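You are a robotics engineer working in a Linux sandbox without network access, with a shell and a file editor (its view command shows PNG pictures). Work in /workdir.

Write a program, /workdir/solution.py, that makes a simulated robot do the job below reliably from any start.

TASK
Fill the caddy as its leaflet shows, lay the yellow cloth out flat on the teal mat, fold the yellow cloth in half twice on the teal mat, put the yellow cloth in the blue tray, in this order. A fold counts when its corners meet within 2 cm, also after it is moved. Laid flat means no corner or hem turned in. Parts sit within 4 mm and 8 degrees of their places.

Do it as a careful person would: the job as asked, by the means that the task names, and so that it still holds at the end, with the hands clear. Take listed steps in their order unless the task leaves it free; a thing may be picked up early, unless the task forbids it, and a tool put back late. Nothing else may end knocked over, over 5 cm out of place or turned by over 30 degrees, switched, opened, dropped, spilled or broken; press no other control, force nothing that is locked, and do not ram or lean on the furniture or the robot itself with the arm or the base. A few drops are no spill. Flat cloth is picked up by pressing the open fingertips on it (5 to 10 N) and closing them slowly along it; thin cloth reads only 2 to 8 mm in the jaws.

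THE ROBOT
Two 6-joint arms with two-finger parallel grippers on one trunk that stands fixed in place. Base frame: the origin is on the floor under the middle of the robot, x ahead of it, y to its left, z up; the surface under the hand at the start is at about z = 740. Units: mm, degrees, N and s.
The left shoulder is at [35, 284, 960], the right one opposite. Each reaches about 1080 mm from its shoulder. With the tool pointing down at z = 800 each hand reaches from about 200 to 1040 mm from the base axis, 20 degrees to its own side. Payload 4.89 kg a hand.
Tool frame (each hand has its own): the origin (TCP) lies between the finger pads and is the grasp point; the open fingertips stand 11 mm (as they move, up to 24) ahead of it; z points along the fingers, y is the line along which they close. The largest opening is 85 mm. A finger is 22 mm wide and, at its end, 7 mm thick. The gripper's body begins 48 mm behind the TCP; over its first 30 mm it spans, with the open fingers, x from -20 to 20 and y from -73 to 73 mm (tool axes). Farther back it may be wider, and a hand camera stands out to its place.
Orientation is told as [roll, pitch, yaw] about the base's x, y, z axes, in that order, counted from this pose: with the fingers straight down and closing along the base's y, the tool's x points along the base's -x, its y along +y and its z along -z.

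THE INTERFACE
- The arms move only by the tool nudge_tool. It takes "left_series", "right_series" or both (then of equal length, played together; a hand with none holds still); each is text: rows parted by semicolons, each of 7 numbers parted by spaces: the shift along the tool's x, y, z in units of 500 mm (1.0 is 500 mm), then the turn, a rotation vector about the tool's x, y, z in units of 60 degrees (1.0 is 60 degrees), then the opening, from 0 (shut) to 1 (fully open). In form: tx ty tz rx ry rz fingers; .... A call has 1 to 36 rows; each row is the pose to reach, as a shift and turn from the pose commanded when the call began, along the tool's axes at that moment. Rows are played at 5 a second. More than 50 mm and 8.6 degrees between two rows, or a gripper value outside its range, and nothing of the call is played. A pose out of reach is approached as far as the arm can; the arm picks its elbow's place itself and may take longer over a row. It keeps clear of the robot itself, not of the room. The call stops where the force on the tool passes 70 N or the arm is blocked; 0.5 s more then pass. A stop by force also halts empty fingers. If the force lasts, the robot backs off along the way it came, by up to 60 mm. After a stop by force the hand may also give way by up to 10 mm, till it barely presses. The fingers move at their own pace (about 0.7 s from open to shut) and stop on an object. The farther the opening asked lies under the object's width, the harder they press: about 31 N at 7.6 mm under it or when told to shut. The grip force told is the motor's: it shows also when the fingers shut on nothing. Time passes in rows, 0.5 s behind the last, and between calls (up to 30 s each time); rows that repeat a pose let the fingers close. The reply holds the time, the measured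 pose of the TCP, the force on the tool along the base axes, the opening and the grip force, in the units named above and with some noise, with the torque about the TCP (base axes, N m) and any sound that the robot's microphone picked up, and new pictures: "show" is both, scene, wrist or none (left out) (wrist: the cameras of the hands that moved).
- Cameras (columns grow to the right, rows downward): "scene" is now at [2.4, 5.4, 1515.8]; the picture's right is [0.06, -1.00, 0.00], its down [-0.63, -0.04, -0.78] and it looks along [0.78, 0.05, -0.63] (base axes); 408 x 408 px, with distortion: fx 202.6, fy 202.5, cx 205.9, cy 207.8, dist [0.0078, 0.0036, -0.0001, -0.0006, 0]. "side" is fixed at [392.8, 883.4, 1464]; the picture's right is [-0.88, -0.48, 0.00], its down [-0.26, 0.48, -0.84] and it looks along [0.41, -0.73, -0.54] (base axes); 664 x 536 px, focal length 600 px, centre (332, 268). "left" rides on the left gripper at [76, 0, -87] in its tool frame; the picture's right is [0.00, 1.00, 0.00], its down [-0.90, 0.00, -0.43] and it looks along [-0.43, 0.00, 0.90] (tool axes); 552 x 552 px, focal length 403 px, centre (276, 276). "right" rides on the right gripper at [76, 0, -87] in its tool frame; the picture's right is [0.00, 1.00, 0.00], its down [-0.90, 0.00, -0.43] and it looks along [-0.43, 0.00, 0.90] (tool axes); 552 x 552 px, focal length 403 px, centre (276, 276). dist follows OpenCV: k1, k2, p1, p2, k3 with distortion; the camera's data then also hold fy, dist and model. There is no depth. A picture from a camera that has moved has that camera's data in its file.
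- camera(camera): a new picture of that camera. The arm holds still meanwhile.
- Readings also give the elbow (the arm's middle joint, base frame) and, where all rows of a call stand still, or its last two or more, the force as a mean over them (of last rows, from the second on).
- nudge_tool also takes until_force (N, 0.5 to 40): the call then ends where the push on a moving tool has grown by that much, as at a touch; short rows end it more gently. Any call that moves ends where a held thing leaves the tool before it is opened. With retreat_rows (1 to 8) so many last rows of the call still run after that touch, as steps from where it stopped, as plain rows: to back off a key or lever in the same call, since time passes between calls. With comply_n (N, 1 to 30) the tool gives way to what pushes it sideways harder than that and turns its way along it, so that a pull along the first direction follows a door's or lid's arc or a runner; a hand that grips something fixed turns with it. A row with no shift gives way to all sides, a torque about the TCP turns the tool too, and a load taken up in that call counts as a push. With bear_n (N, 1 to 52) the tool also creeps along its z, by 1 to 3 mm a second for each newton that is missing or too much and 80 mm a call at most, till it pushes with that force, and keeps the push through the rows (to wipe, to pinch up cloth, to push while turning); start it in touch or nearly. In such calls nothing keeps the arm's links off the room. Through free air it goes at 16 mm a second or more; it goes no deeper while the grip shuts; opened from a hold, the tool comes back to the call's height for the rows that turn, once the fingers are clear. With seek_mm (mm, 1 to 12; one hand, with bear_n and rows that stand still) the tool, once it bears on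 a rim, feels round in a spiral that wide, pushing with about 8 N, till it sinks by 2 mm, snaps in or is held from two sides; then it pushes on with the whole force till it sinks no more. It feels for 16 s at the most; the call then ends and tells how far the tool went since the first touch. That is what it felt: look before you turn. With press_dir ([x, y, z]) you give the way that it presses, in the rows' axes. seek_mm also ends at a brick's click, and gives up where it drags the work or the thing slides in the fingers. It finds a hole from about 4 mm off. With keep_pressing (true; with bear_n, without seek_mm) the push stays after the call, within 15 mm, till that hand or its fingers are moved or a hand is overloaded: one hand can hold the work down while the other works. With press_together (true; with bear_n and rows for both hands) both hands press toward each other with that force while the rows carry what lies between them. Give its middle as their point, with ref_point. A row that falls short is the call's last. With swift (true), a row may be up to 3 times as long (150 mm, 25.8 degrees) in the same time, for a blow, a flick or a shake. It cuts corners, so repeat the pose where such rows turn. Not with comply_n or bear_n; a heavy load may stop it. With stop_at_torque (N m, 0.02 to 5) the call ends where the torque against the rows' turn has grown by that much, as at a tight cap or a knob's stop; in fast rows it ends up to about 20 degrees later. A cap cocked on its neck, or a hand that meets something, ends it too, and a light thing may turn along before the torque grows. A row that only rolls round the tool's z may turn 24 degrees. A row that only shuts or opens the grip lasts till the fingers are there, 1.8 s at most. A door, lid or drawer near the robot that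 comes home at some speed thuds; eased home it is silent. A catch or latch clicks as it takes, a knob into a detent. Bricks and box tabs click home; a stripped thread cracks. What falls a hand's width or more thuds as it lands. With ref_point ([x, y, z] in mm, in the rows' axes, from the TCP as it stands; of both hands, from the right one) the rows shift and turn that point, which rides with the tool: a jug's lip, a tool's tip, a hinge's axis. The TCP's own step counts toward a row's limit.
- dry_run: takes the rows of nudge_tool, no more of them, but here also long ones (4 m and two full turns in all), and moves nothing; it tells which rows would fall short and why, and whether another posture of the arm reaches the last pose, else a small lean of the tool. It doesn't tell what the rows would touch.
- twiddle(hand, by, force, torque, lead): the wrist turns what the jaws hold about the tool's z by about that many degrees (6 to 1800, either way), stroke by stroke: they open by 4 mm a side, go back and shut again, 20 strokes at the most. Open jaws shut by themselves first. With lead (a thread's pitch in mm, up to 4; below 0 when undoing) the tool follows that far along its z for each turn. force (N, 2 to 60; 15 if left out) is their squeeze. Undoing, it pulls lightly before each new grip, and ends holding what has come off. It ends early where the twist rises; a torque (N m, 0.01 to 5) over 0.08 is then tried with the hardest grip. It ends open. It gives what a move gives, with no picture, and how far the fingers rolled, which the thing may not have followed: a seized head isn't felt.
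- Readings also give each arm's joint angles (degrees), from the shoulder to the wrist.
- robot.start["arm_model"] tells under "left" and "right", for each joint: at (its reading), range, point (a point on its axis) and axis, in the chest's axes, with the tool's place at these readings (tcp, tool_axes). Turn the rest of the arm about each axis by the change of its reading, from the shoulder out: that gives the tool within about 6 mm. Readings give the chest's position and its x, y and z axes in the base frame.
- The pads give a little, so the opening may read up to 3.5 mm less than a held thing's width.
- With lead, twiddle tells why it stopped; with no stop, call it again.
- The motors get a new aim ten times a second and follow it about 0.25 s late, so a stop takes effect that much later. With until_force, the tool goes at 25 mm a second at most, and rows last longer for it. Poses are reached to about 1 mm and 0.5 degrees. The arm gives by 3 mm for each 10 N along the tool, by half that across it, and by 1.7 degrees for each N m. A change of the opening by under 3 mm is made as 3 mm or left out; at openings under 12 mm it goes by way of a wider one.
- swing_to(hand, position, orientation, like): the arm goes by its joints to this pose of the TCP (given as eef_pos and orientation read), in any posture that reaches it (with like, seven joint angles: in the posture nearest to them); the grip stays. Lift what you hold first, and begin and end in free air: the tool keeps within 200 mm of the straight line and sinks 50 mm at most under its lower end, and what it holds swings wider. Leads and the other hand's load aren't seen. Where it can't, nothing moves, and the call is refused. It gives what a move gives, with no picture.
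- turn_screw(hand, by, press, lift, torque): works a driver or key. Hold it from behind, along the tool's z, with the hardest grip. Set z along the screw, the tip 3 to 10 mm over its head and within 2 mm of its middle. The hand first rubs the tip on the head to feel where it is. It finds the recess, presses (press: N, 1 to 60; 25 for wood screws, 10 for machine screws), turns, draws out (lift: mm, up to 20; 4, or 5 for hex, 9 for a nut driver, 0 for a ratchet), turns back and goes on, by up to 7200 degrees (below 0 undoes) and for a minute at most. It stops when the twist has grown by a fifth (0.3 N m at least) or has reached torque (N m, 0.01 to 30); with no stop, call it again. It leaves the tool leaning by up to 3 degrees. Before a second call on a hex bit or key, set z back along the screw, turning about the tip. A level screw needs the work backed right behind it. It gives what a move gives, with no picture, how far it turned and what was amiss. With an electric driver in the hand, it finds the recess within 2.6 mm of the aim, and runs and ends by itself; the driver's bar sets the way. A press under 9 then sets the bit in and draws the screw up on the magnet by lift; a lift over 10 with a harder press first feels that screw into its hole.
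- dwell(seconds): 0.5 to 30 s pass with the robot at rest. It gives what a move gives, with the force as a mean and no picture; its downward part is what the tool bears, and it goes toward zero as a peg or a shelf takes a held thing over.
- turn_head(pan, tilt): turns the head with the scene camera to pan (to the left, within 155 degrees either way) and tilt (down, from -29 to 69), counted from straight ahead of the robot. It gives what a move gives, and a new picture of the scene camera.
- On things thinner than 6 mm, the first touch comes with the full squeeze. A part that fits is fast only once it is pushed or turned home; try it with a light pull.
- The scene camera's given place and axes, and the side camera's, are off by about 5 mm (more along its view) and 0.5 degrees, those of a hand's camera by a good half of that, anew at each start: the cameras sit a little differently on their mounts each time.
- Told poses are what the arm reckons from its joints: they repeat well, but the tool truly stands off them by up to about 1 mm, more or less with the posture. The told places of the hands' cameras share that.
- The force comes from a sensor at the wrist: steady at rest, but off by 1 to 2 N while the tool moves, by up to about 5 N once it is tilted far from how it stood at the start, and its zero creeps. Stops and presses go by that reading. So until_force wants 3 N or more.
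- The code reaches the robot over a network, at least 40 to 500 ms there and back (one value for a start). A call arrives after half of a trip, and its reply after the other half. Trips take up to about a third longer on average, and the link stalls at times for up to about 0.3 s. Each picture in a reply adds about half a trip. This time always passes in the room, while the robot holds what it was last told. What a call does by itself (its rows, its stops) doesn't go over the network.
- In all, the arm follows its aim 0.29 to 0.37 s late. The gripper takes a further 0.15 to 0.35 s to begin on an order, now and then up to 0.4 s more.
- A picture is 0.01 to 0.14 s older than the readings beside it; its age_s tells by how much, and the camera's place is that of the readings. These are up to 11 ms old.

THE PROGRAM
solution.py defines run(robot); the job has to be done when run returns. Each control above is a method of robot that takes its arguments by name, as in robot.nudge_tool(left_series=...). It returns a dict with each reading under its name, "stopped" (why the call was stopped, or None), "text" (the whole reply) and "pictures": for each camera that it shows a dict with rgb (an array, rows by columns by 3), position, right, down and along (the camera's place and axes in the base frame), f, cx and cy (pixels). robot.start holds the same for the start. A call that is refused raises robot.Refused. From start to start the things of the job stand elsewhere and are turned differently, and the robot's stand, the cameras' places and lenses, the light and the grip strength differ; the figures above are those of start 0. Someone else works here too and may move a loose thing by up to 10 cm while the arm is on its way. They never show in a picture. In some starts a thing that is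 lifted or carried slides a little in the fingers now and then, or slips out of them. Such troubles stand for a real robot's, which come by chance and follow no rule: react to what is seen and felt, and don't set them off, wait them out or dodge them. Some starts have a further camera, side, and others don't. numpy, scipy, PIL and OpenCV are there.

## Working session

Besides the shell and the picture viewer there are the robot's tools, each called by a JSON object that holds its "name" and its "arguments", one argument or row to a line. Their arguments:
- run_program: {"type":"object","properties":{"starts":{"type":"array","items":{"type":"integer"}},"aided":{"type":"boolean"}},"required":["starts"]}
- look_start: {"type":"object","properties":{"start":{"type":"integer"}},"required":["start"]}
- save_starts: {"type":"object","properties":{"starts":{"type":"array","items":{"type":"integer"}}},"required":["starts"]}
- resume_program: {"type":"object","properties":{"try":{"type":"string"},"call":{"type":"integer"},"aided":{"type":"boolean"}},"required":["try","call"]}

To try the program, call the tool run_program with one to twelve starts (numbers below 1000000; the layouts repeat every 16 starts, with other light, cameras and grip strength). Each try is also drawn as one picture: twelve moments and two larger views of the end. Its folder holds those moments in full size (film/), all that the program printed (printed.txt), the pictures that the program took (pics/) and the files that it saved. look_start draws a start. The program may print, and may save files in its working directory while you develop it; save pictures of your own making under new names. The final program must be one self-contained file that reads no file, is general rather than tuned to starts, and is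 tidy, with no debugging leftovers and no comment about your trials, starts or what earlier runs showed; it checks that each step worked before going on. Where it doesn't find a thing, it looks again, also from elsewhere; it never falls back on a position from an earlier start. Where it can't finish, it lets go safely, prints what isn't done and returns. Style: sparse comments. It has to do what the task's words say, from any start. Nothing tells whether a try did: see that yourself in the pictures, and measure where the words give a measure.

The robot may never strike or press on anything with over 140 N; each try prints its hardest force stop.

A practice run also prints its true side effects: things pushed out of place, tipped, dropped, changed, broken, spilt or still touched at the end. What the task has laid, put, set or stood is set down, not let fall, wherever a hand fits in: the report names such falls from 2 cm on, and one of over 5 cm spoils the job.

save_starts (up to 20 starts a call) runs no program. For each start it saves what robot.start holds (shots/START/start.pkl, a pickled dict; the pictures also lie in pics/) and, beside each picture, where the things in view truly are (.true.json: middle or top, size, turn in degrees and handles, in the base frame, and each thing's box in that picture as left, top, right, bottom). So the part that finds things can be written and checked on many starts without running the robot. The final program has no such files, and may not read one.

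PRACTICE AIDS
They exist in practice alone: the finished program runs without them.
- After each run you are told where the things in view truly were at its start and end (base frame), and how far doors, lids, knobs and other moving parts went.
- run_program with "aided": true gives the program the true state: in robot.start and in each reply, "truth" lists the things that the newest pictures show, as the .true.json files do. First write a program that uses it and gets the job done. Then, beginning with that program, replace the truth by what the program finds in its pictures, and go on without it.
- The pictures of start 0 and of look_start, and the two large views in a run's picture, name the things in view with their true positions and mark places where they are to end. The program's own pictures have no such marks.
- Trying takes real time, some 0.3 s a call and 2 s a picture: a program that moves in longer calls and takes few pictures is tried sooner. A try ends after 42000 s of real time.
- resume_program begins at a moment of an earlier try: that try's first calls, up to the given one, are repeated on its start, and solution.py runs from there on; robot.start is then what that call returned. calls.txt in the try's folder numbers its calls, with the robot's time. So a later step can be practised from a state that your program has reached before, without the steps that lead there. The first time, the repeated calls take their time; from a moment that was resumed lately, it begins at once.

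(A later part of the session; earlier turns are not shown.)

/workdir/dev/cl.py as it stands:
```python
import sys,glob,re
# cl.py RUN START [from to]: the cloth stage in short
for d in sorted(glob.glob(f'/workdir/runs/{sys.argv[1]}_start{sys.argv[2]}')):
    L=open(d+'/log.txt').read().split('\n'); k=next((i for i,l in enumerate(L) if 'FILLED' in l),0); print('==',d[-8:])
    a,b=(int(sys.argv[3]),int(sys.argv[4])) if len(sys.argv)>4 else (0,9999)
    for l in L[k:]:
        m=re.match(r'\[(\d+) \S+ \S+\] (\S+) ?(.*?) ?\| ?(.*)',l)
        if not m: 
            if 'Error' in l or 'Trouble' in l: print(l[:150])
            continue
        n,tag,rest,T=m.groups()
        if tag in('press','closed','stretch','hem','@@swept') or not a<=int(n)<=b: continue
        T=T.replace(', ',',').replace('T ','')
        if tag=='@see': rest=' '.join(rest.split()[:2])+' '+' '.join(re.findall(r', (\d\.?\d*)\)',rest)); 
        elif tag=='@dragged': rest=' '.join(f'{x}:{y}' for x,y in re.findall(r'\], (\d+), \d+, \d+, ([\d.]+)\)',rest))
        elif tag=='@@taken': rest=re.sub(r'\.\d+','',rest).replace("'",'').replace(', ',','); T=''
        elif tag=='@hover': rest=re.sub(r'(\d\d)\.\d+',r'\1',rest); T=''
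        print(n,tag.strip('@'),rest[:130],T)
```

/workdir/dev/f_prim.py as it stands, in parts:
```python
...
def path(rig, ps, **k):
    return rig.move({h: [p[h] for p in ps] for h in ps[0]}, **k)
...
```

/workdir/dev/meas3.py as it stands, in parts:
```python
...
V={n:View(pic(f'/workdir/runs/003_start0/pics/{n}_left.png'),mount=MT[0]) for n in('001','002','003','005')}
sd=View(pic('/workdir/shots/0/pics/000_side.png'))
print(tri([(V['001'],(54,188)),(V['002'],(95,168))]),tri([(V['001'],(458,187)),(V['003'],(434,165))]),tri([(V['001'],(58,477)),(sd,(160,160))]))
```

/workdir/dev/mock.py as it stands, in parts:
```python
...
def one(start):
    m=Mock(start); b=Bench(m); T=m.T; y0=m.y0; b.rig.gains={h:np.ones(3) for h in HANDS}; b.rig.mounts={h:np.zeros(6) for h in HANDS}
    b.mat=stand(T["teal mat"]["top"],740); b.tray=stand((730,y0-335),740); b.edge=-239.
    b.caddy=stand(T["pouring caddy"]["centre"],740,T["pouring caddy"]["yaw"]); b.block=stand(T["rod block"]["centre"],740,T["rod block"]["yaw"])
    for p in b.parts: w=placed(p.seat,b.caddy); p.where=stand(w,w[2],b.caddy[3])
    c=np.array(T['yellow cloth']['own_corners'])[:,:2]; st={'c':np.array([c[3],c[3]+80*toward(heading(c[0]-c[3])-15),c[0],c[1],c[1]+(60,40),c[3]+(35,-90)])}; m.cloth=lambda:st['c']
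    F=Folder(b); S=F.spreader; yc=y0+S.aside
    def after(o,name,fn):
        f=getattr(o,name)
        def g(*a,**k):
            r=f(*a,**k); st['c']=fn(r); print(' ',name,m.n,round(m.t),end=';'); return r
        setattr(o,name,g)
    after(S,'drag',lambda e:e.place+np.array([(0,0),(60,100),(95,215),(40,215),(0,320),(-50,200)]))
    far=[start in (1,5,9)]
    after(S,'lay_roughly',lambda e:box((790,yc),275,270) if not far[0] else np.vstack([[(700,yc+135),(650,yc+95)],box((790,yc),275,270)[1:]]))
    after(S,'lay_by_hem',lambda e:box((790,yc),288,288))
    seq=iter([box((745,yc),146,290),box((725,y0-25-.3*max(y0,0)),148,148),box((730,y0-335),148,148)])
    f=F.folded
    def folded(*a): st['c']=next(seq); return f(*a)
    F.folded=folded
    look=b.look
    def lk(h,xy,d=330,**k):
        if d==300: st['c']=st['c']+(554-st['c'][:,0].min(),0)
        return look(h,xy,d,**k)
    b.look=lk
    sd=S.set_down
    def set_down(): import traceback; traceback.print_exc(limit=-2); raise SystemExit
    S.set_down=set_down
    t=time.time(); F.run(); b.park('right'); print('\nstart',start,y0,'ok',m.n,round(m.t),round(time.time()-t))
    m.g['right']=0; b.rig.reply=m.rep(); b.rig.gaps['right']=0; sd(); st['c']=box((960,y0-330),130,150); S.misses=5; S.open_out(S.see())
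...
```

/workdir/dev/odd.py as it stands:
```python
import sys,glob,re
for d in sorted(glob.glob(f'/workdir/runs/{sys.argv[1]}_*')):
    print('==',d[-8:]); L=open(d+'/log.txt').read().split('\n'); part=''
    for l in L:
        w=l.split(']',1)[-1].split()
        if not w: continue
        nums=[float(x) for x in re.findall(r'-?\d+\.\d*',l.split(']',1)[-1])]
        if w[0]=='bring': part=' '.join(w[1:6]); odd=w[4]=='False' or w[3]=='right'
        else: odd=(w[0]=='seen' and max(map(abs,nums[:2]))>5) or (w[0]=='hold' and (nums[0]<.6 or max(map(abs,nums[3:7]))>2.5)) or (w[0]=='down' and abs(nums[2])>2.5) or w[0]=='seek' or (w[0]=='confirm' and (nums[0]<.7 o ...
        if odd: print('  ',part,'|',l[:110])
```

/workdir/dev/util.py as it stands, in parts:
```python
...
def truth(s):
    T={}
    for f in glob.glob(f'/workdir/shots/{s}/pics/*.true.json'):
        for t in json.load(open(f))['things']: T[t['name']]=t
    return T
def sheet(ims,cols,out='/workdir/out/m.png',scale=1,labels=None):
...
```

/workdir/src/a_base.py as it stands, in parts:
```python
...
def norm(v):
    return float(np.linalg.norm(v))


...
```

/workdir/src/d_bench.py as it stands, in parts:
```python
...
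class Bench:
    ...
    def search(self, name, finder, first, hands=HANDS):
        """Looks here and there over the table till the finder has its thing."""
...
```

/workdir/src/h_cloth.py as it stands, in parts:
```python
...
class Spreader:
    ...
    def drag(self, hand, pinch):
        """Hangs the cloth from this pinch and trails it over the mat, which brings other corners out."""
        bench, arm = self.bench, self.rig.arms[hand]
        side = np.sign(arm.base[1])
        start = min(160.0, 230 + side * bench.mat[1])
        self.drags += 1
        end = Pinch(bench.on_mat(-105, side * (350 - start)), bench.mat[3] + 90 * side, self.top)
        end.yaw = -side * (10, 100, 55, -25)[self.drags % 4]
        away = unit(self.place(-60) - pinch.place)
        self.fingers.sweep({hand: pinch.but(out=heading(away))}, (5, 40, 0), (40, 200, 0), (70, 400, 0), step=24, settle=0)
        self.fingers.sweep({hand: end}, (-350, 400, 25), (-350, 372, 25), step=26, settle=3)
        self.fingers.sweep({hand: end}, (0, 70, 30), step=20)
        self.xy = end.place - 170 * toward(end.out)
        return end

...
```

View /workdir/out/m.png

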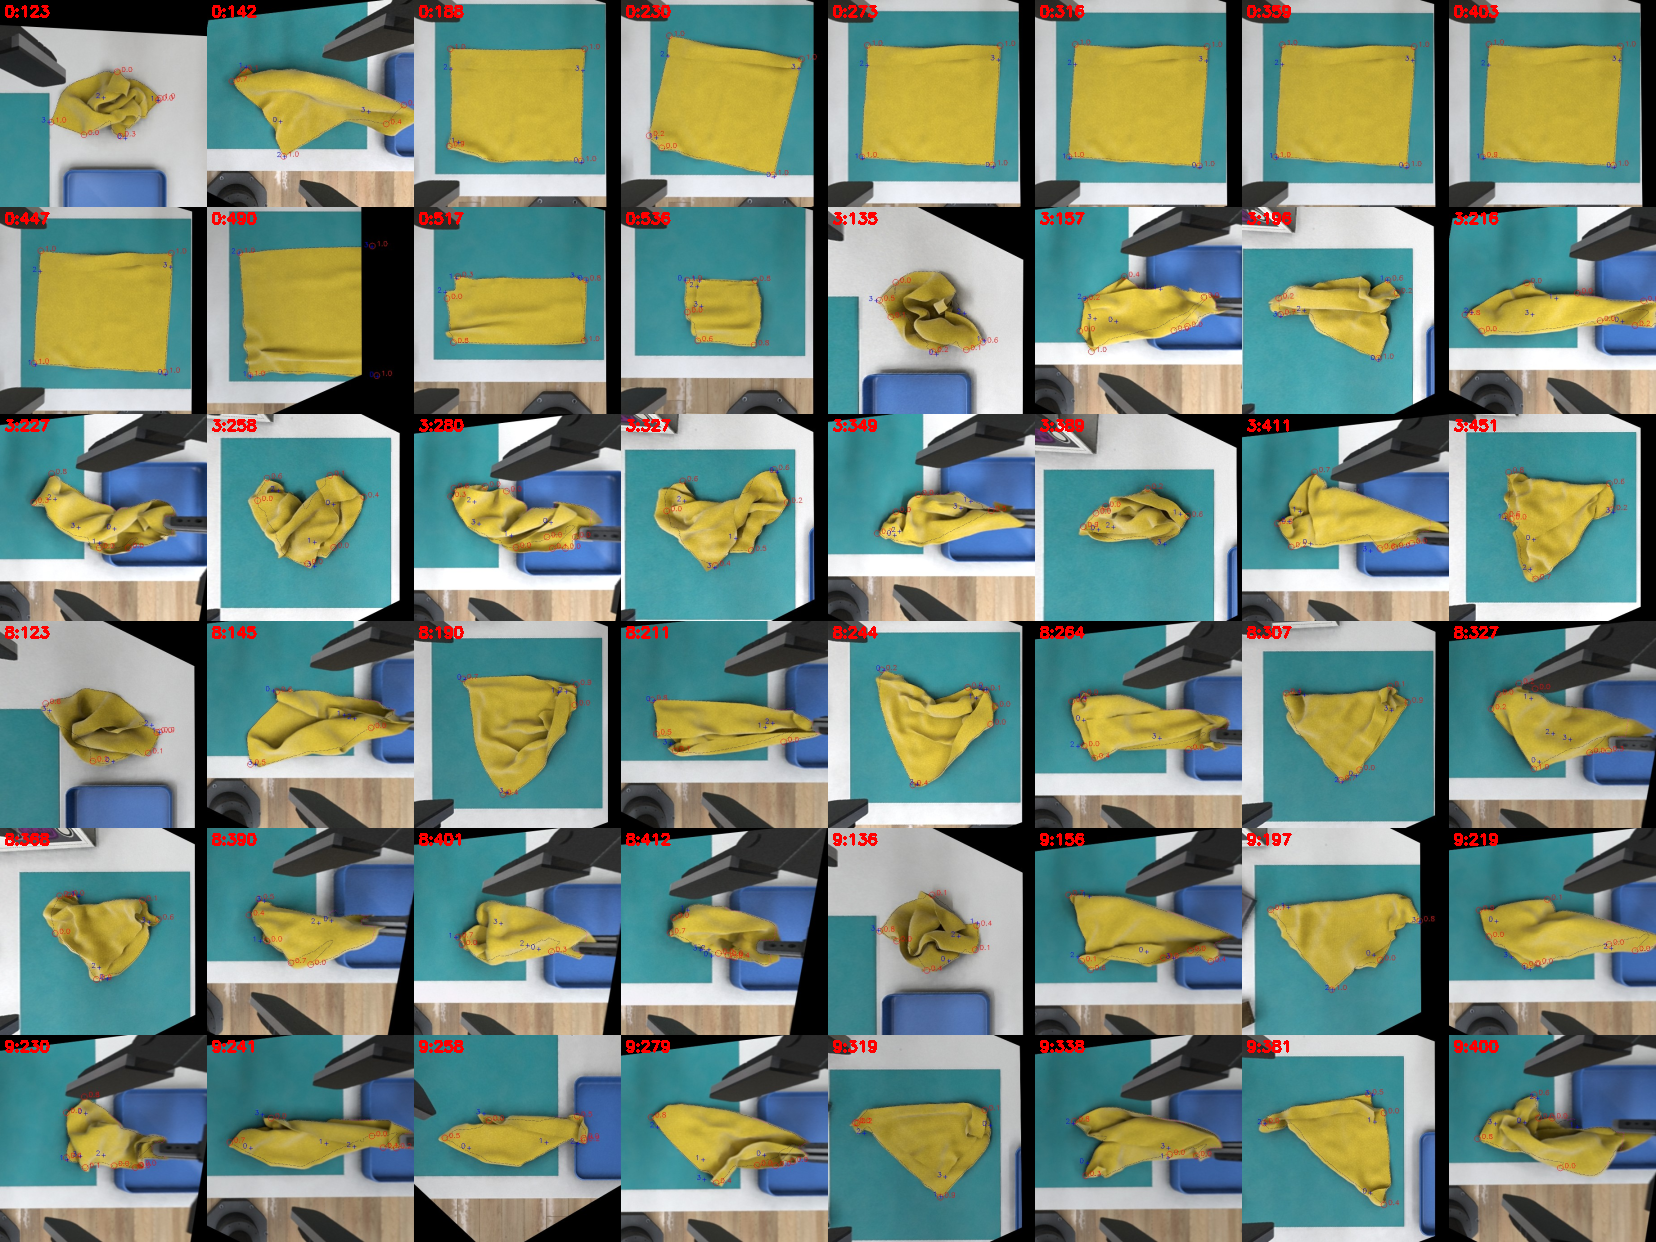

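```bash
cd /workdir && for d in runs/034_*; do echo $d $(grep FILLED $d/log.txt | cut -d']' -f1) $(grep '^\[' $d/log.txt | tail -1 | cut -d']' -f1); done; tail -3 runs/034_start2/calls.txt; tail -2 runs/034_start2/truth.jsonl | cut -c1-900; cat runs/034_start2/printed.txt; tail -22 runs/034_start12/log.txt | cut -c1-200; python3 dev/odd.py 034 2>&1 | grep -v "Trouble\|SETBACK" | head -50
```

```text
runs/034_start0 [118 251s 280r [1365 2656s 12609r
runs/034_start1 [135 268s 309r [407 792s 2851r
runs/034_start10 [118 295s 315r [1301 2931s 12793r
runs/034_start11 [140 295s 333r [1073 1980s 10920r
runs/034_start12 [53 109s 124r
runs/034_start14 [122 240s 274r [1293 2342s 11752r
runs/034_start2 [122 255s 288r [209 447s 1494r
runs/034_start3 [130 262s 296r [1063 1990s 10808r
runs/034_start5 [118 253s 279r [970 1964s 10383r
runs/034_start6 [139 301s 338r [932 1949s 11014r
runs/034_start8 [118 238s 262r [992 1773s 9637r
runs/034_start9 [131 287s 321r [1101 2263s 12694r
209 447.4 s camera
210 450.8 s nudge_tool
211 452.6 s nudge_tool
{"n": 209, "name": "camera", "opts": {"camera": "left"}, "stopped": null, "cam": {"left": [597.2, 64.1, 1002.5]}, "truth": [{"name": "pouring caddy", "centre": [872.0, 392.0, 762.0], "size": [230.0, 170.0, 44.0], "yaw": -68.0, "tilt": 0, "foot_top_z": [740.0, 784.0]}, {"name": "three-well mould", "centre": [828.0, 375.0, 760.0], "size": [102.0, 47.0, 16.0], "yaw": -68.0, "tilt": 0, "foot_top_z": [752.0, 768.0]}, {"name": "pink silicone cup", "centre": [881.0, 479.0, 783.0], "size": [56.0, 55.0, 62.0], "yaw": -69.0, "tilt": 0, "foot_top_z": [752.0, 814.0]}, {"name": "pink mica pot", "centre": [796.0, 454.0, 772.0], "size": [42.0, 42.0, 41.0], "yaw": -113.0, "tilt": 0, "foot_top_z": [752.0, 793.0]}, {"name": "pink stirring rod", "centre": [910.0, 433.0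, 807.0], "size": [9.0, 9.0, 110.0], "yaw": -129.0, "tilt": 1, "foot_top_z": [752.0, 862.0]}, {"name": "white silicone cup", "centre": [939.
{"n": 210, "name": "nudge_tool", "opts": {}, "stopped": null, "left_eef_pos": [626.3, -6.8, 779.5], "left_orientation": [-0.1, -0.2, -67.5], "left_wrist_force": [0.2, -0.8, 0.0], "left_mean force": [0.41, -0.83, 0.01], "left_ft_torque": [0.1, 0.03, 0.0], "left_finger_gap": 44.0, "left_gripper_force": 0.0, "right_eef_pos": [716.4, -201.3, 835.0], "right_orientation": [29.3, -4.8, 8.7], "right_wrist_force": [-0.4, -2.6, 0.6], "right_mean force": [-0.18, -2.54, 0.43], "right_ft_torque": [0.27, -0.05, 0.04], "right_finger_gap": 3.1, "right_gripper_force": 8.6, "say": []}
[53 109s 124r] Traceback (most recent call last):
 File "solution.py", line 1926, in run
 Filler(bench).run(views)
 ~~~~~~~~~~~~~~~~~^^^^^^^
 File "solution.py", line 878, in run
 self.bring(part)
 ~~~~~~~~~~^^^^^^
 File "solution.py", line 1005, in bring
 self.put(hold, goal, put_yaw, to_seat)
 ~~~~~~~~^^^^^^^^^^^^^^^^^^^^^^^^^^^^^^
 File "solution.py", line 1060, in put
 if not self.carry(hold, shifted(hold.pose_for(goal, yaw), aside)):
 ~~~~~~~~~~^^^^^^^^^^^^^^^^^^^^^^^^^^^^^^^^^^^^^^^^^^^^^^^^
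 File "solution.py", line 1046, in carry
 if hold.lost() or not self.bench.travel(hold.hand, goal, step=24, settle=2):
 ~~~~~~~~~~~~~~~~~^^^^^^^^^^^^^^^^^^^^^^^^^^^^^^^^^^^^
 File "solution.py", line 658, in travel
 path = self.route(hand, goal, max(gap, self.rig.gap(hand)), hold and hold.part, hold and hold.load())
 File "solution.py", line 652, in route
 raise Trouble(f"no free way for the {hand} hand")
<run_path>.Trouble: no free way for the left hand
 | 
== 4_start0
Traceback (most recent call last):
  File "/workdir/dev/odd.py", line 9, in <module>
ValueError: max() iterable argument is empty
```

```bash
cd /workdir && sed -i 's/^        if tag in(.press.,.closed.,.stretch.,.hem.,.@@swept.) or/        if tag in (("press","closed","stretch","hem","@@swept") if len(sys.argv)<6 else ("stretch","hem")) or/' dev/cl.py && python3 dev/cl.py 034 10 | grep -v "hover\|corners\|taut" | cut -c1-190 | head -70; grep "@see" runs/034_start10/log.txt | head -2 | cut -c1-100
```

```text
== _start10
118 FILLED  
135 taken [(right,[947,-434 ],(-109),(-19),0,(743),2)] 
145 dragged  [[743,-164,743],[759,-221,813],[716,-236,808],[641,0,751]] o=0.24 d=92,46,254,193,101,258
157 taken [(left,[673,-46],(101),(11),0,(744),5)] 
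194 taken [(right,[800,-49],(131),(41),0,(744),6)] 
204 dragged  [[696,-196,797],[723,-68,753],[692,2,743],[764,-11,743]] o=0.27 d=138,77,73,204,205,71
216 taken [(left,[704,-38],(95),(5),0,(745),2)] 
257 taken [(right,[871,116],(123),(33),16,(743),1)] 
267 dragged  [[768,45,758],[726,-97,744],[728,-165,815],[705,-64,743]] o=0.26 d=149,98,126,127,221,39
278 dragged  [[718,120,743],[731,-74,744],[748,-164,805],[674,4,757]] o=0.32 d=194,110,190,125,292,97
289 dragged  [[716,115,743],[744,-69,745],[711,-152,804],[702,-12,750]] o=0.26 d=186,107,150,128,274,71
299 taken [(left,[703,46],(-101),(-11),0,(744),2)] 
336 taken [(right,[818,60],(107),(17),0,(743),2)] 
346 dragged  [[713,7,743],[725,99,743],[745,-48,745],[694,-189,807]] o=0.41 d=93,148,162,207,64,297
358 taken [(left,[657,24],(88),(-1),0,(744),2)] 
392 taken [(right,[769,-10],(116),(26),0,(743),2)] 
402 dragged  [[714,-137,744],[796,-42,746],[691,-181,808],[719,-49,760]] o=0.21 d=126,185,143,90,81,79
413 dragged  [[700,-59,743],[805,-23,746],[688,-191,802],[719,4,768]] o=0.25 d=111,212,200,70,145,93
425 taken [(left,[666,-38],(50),(-39),0,(744),6)] 
463 taken [(right,[872,-40],(-77),(12),0,(744),10)] 
473 dragged  [[810,64,756],[625,7,749],[714,-200,813],[726,-22,743]] o=0.3 d=194,234,192,121,287,105
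485 taken [(left,[780,17],(69),(-20),0,(745),1)] 
527 taken [(right,[758,-37],(-221),(-311),0,(744),2)] 
537 dragged  [[680,-1,743],[715,-89,810],[650,-113,754],[713,-177,769]] o=0.26 d=116,89,91,181,116,97
549 taken [(left,[687,-38],(95),(5),0,(746),3)] 
591 taken [(left,[748,100],185,275,0,(743),2),(right,[769,-126],185,95,0,(743),2)] 
637 taken [(left,[702 ,122],180,270,0,(743),2),(right,[702,-110],180,90,0,(743),2)] 
680 taken [(left,[700,120],180,270,0,(743),2),(right,[702,-119],180,90,0,(743),2)] 
723 taken [(left,[699,123],180,270,0,(743),2),(right,[702,-117],180,90,0,(743),3)] 
752 SETBACK the cloth is not where it was [[922,148,755],[644,141,744],[647,-142,743],[926,-114,743]] o=0.92 d=278,283,280,262,400,380
779 taken [(left,[700,119],180,270,0,(743),2),(right,[702,-120],180,90,0,(743),2)] 
822 taken [(left,[701,120],180,270,0,(744),2),(right,[704 ,-119],180,90,0,(743),2)] 
866 taken [(left,[699,121],180,270,0,(743),2),(right,[702,-118],180,90,0,(743),3)] 
904 taken [(left,[700,121],180,270,0,(743),2),(right,[704,-120],180,90,0,(743),2)] 
936 SETBACK the cloth is not where it was [[921,150,755],[646,143,743],[649,-141,743],[927,-114,743]] o=0.92 d=275,284,279,264,399,381
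963 taken [(left,[702,121],180,270,0,(743),2),(right,[703,-119],180,90,0,(743),2)] 
1001 taken [(left,[701,121],180,270,0,(743),2),(right,[702,-121],180,90,0,(743),2)] 
1043 taken [(left,[700,120],180,270,0,(743),2),(right,[702,-120],180,90,0,(743),3)] 
1080 taken [(left,[701,123],180,270,0,(743),2),(right,[703,-121],180,90,0,(743),3)] 
1113 SETBACK the cloth is not where it was [[915,155,755],[642,142,744],[648,-142,743],[926,-108,743]] o=0.91 d=274,284,280,264,400,378
1136 taken [(left,[699,120],180,270,0,(743),2),(right,[703,-119],180,90,0,(743),2)] 
1175 taken [(left,[699,122 ],181,271,0,(743),2),(right,[704,-119 ],181,91,0,(743),2)] 
1217 taken [(left,[699,119],180,270,0,(743),2),(right,[703,-121 ],180,90,0,(743),2)] 
1260 taken [(left,[700,122],180,270,0,(743),2),(right,[703,-121 ],180,90,0,(743),2)] 
1293 SETBACK the cloth is not where it was [[919,151,755],[645,143,744],[647,-143,743],[925,-112,743]] o=0.92 d=274,286,280,263,401,379
 raise Trouble("the cloth is not folded and in the tray")
<run_path>.Trouble: the cloth is not folded and in the tray
[123 310s 326r] @see 2 0.2 [[912 -283]
[182 441s 1266r] @see 2 0.27 [[751 -18]
```

```bash
cd /workdir && python3 - <<'E'
import sys; sys.path.insert(0,'dev')
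from util import *
import os
def near(d,n,pat):
    fs=glob.glob(f'runs/034_start{d}/{pat}'); return min(fs,key=lambda f:abs(int(''.join(c for c in os.path.basename(f) if c.isdigit()))-n))
L=[(10,576),(10,622),(10,665),(10,708),(10,748),(10,1290),(0,188),(0,447),(1,200),(1,244),(1,287),(1,330)]
sheet([near(d,n,'o_*.jpg') for d,n in L],4,scale=.9,labels=[f'{d}:{n}' for d,n in L])
E
```

```text
(no output)
```

View /workdir/out/m.png

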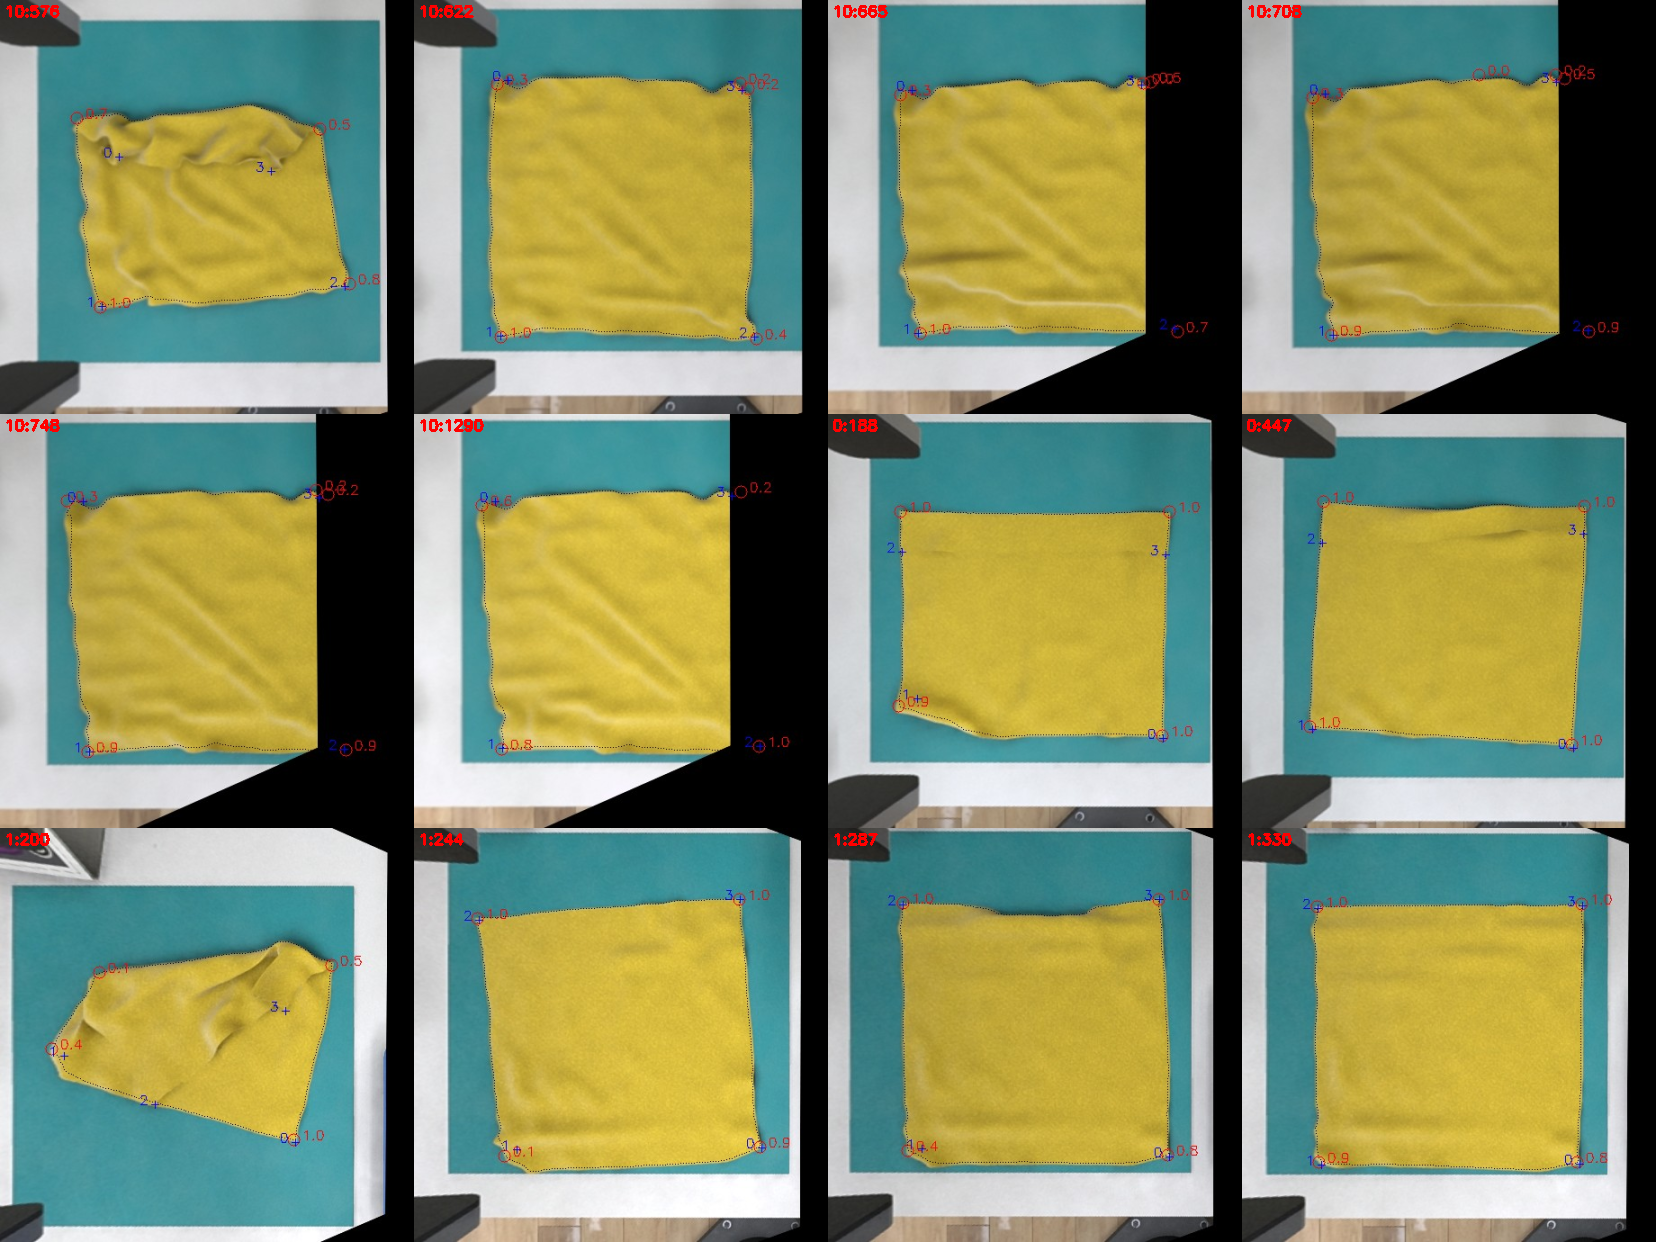

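```bash
cd /workdir && python3 - <<'E'
import sys,re; sys.path.insert(0,'dev')
from util import *
import os
ims=[];lab=[]
for s in (0,1,2,3,5,6,8,9,10,11,14):
    d=f'runs/034_start{s}'; L=open(d+'/log.txt').read().split('\n')
    k=next(i for i,l in enumerate(L) if '@@taken' in l)
    c=np.array(truth(s)['yellow cloth']['own_corners'])
    p=np.array([float(x) for x in re.search(r"'right', \[(.*?)\]",L[k])[1].replace(',',' ').split()])
    print(s,'pinch',p,'dist to corners',np.linalg.norm(c[:,:2]-p,axis=1).round(), 'gap',re.search(r'([\d.]+)\)\] \|',L[k])[1], os.path.exists(d+'/pics/000_side.png'))
    for l in L[k+1:k+5]:
        if '(-350, 372' in l or '(0, 70, 30' in l or 'dragged' in l and 'side' not in l: print('    ',l.split(']')[0][:5],l.split('|')[1][:110])
    n=int(L[k+2][1:].split()[0])
    for m in (n-1,n,n+2):
        f=glob.glob(f'{d}/pics/{m:03d}_side.png')
        if f: ims.append(np.array(Image.open(f[0]).convert('RGB'))[20:420,250:600]); lab.append(f'{s}:{m}')
sheet(ims,8,scale=.55,labels=lab)
E
```

```text
0 pinch [ 939.3 -249.6] dist to corners [114. 191.  87.  59.] gap 2.0 True
     [136   T [[670, 191, 884], [791, 162, 785], [719, 213, 873], [698, 150, 1084]] o=0.14 d=159,125,221,206,55,313
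     [138   T [[691, 4, 743], [812, 80, 745], [614, -5, 741], [713, -192, 780]] o=0.37 d=143,216,215,201,78,292
     [142   T [[691, 4, 743], [812, 80, 745], [613, -5, 741], [713, -192, 780]] o=0.37 d=143,216,216,201,79,292
1 pinch [1041.8 -218.8] dist to corners [142. 175. 180.  61.] gap 2.3 True
     [156   T [[726, 208, 915], [769, 170, 824], [679, 202, 900], [699, 247, 1096]] o=0.13 d=108,122,202,187,50,291
     [158   T [[736, 22, 754], [785, 31, 744], [683, 30, 746], [696, -105, 796]] o=0.29 d=51,102,145,140,54,171
     [162   T [[736, 22, 754], [785, 30, 744], [683, 30, 746], [696, -104, 796]] o=0.3 d=51,102,144,139,54,169
2 pinch [ 968.  -374.3] dist to corners [ 70.  66.  57. 171.] gap 3.6 True
     [143   T [[761, 128, 1026], [733, 176, 1078], [719, 217, 925], [701, 131, 876]] o=0.1 d=76,159,101,162,141,209
     [145   T [[741, -223, 741], [735, -170, 780], [723, -24, 753], [688, -54, 743]] o=0.19 d=66,149,47,177,200,131
     [149   T [[741, -223, 741], [735, -170, 780], [723, -25, 753], [688, -54, 743]] o=0.19 d=66,148,47,177,199,131
3 pinch [ 925.1 -258.2] dist to corners [ 61.  67.  50. 190.] gap 2.8 True
     [151   T [[691, 263, 960], [750, 241, 1099], [764, 305, 940], [699, 192, 838]] o=0.13 d=153,172,166,141,87,270
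     [153   T [[677, -10, 743], [749, -109, 794], [728, 59, 744], [683, 37, 743]] o=0.25 d=133,177,50,47,86,168
     [157   T [[677, -10, 743], [749, -109, 794], [728, 59, 744], [683, 37, 743]] o=0.25 d=133,177,50,47,86,168
5 pinch [1059.6 -143.1] dist to corners [152. 206. 180.  59.] gap 2.0 True
     [139   T [[684, 216, 890], [786, 199, 792], [726, 271, 882], [706, 244, 1088]] o=0.14 d=142,130,209,201,70,310
     [141   T [[708, -1, 743], [801, 97, 748], [706, 75, 754], [704, -106, 787]] o=0.32 d=135,98,184,114,77,228
     [145   T [[708, -1, 743], [801, 97, 748], [706, 75, 754], [703, -106, 787]] o=0.32 d=135,98,184,114,77,229
6 pinch [ 932.2 -184.9] dist to corners [ 62.  57.  75. 176.] gap 2.7 True
     [160   T [[734, 298, 996], [742, 255, 1094], [683, 298, 938], [711, 230, 883]] o=0.12 d=107,172,92,134,77,215
     [162   T [[769, -40, 786], [738, -95, 793], [671, 64, 743], [708, 57, 743]] o=0.23 d=64,180,38,122,149,163
     [166   T [[769, -40, 786], [738, -95, 793], [671, 64, 743], [708, 57, 743]] o=0.23 d=64,180,38,122,149,163
8 pinch [ 964.2 -308.6] dist to corners [ 85.  58.  41. 191.] gap 2.3 True
     [139   T [[748, 227, 865], [718, 233, 1111], [711, 212, 1133], [646, 226, 860]] o=0.1 d=248,31,281,102,271,261
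     [141   T [[775, 41, 752], [721, -117, 813], [713, -139, 832], [612, 80, 751]] o=0.36 d=178,30,254,168,207,234
     [145   T [[775, 41, 752], [721, -117, 812], [713, -140, 832], [612, 80, 751]] o=0.36 d=177,32,255,168,207,233
9 pinch [1002.  -150.7] dist to corners [138. 166. 129.  61.] gap 2.4 True
     [150   T [[683, 228, 917], [791, 189, 806], [717, 310, 908], [686, 225, 1101]] o=0.15 d=160,175,213,184,89,315
     [152   T [[699, -65, 743], [822, 62, 746], [688, 88, 746], [685, -125, 801]] o=0.34 d=177,136,220,85,153,238
     [156   T [[699, -65, 743], [822, 62, 746], [688, 88, 746], [685, -125, 801]] o=0.34 d=177,136,220,85,153,238
10 pinch [ 947.1 -434. ] dist to corners [ 88.  58.  61. 161.] gap 2.4 True
     [139   T [[760, 54, 933], [760, 126, 1116], [730, 113, 1125], [645, 159, 857]] o=0.14 d=197,34,285,173,203,285
     [141   T [[743, -164, 743], [759, -221, 813], [716, -236, 808], [641, 0, 751]] o=0.24 d=92,46,254,193,101,258
     [145   T [[743, -164, 743], [759, -221, 813], [716, -236, 808], [641, 0, 751]] o=0.24 d=92,46,254,193,101,258
11 pinch [ 986.4 -580.7] dist to corners [ 70.  66.  32. 181.] gap 2.7 True
     [166   T [[748, -46, 920], [738, -38, 1087], [712, -44, 915], [663, -34, 838]] o=0.11 d=167,174,92,119,36,260
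     [168   T [[725, -278, 743], [739, -388, 788], [688, -240, 744], [654, -141, 746]] o=0.29 d=120,163,105,154,53,265
     [172   T [[725, -278, 743], [739, -388, 788], [688, -240, 744], [654, -141, 746]] o=0.29 d=120,163,105,154,53,265
14 pinch [ 999.8 -158.6] dist to corners [ 64.  64.  45. 180.] gap 3.0 True
     [142   T [[770, 185, 973], [756, 228, 1076], [712, 183, 1112], [681, 285, 862]] o=0.11 d=112,73,272,174,151,234
     [144   T [[726, -112, 745], [757, -125, 777], [717, -168, 805], [639, 68, 746]] o=0.22 d=46,65,255,200,83,228
     [148   T [[726, -112, 745], [757, -126, 776], [717, -168, 804], [639, 68, 746]] o=0.22 d=46,64,255,200,82,229Traceback (most recent call last):
  File "<stdin>", line 17, in <module>
  File "/workdir/dev/util.py", line 15, in sheet
    h=max(i.shape[0] for i in ims);w=max(i.shape[1] for i in ims)
ValueError: max() iterable argument is empty
```

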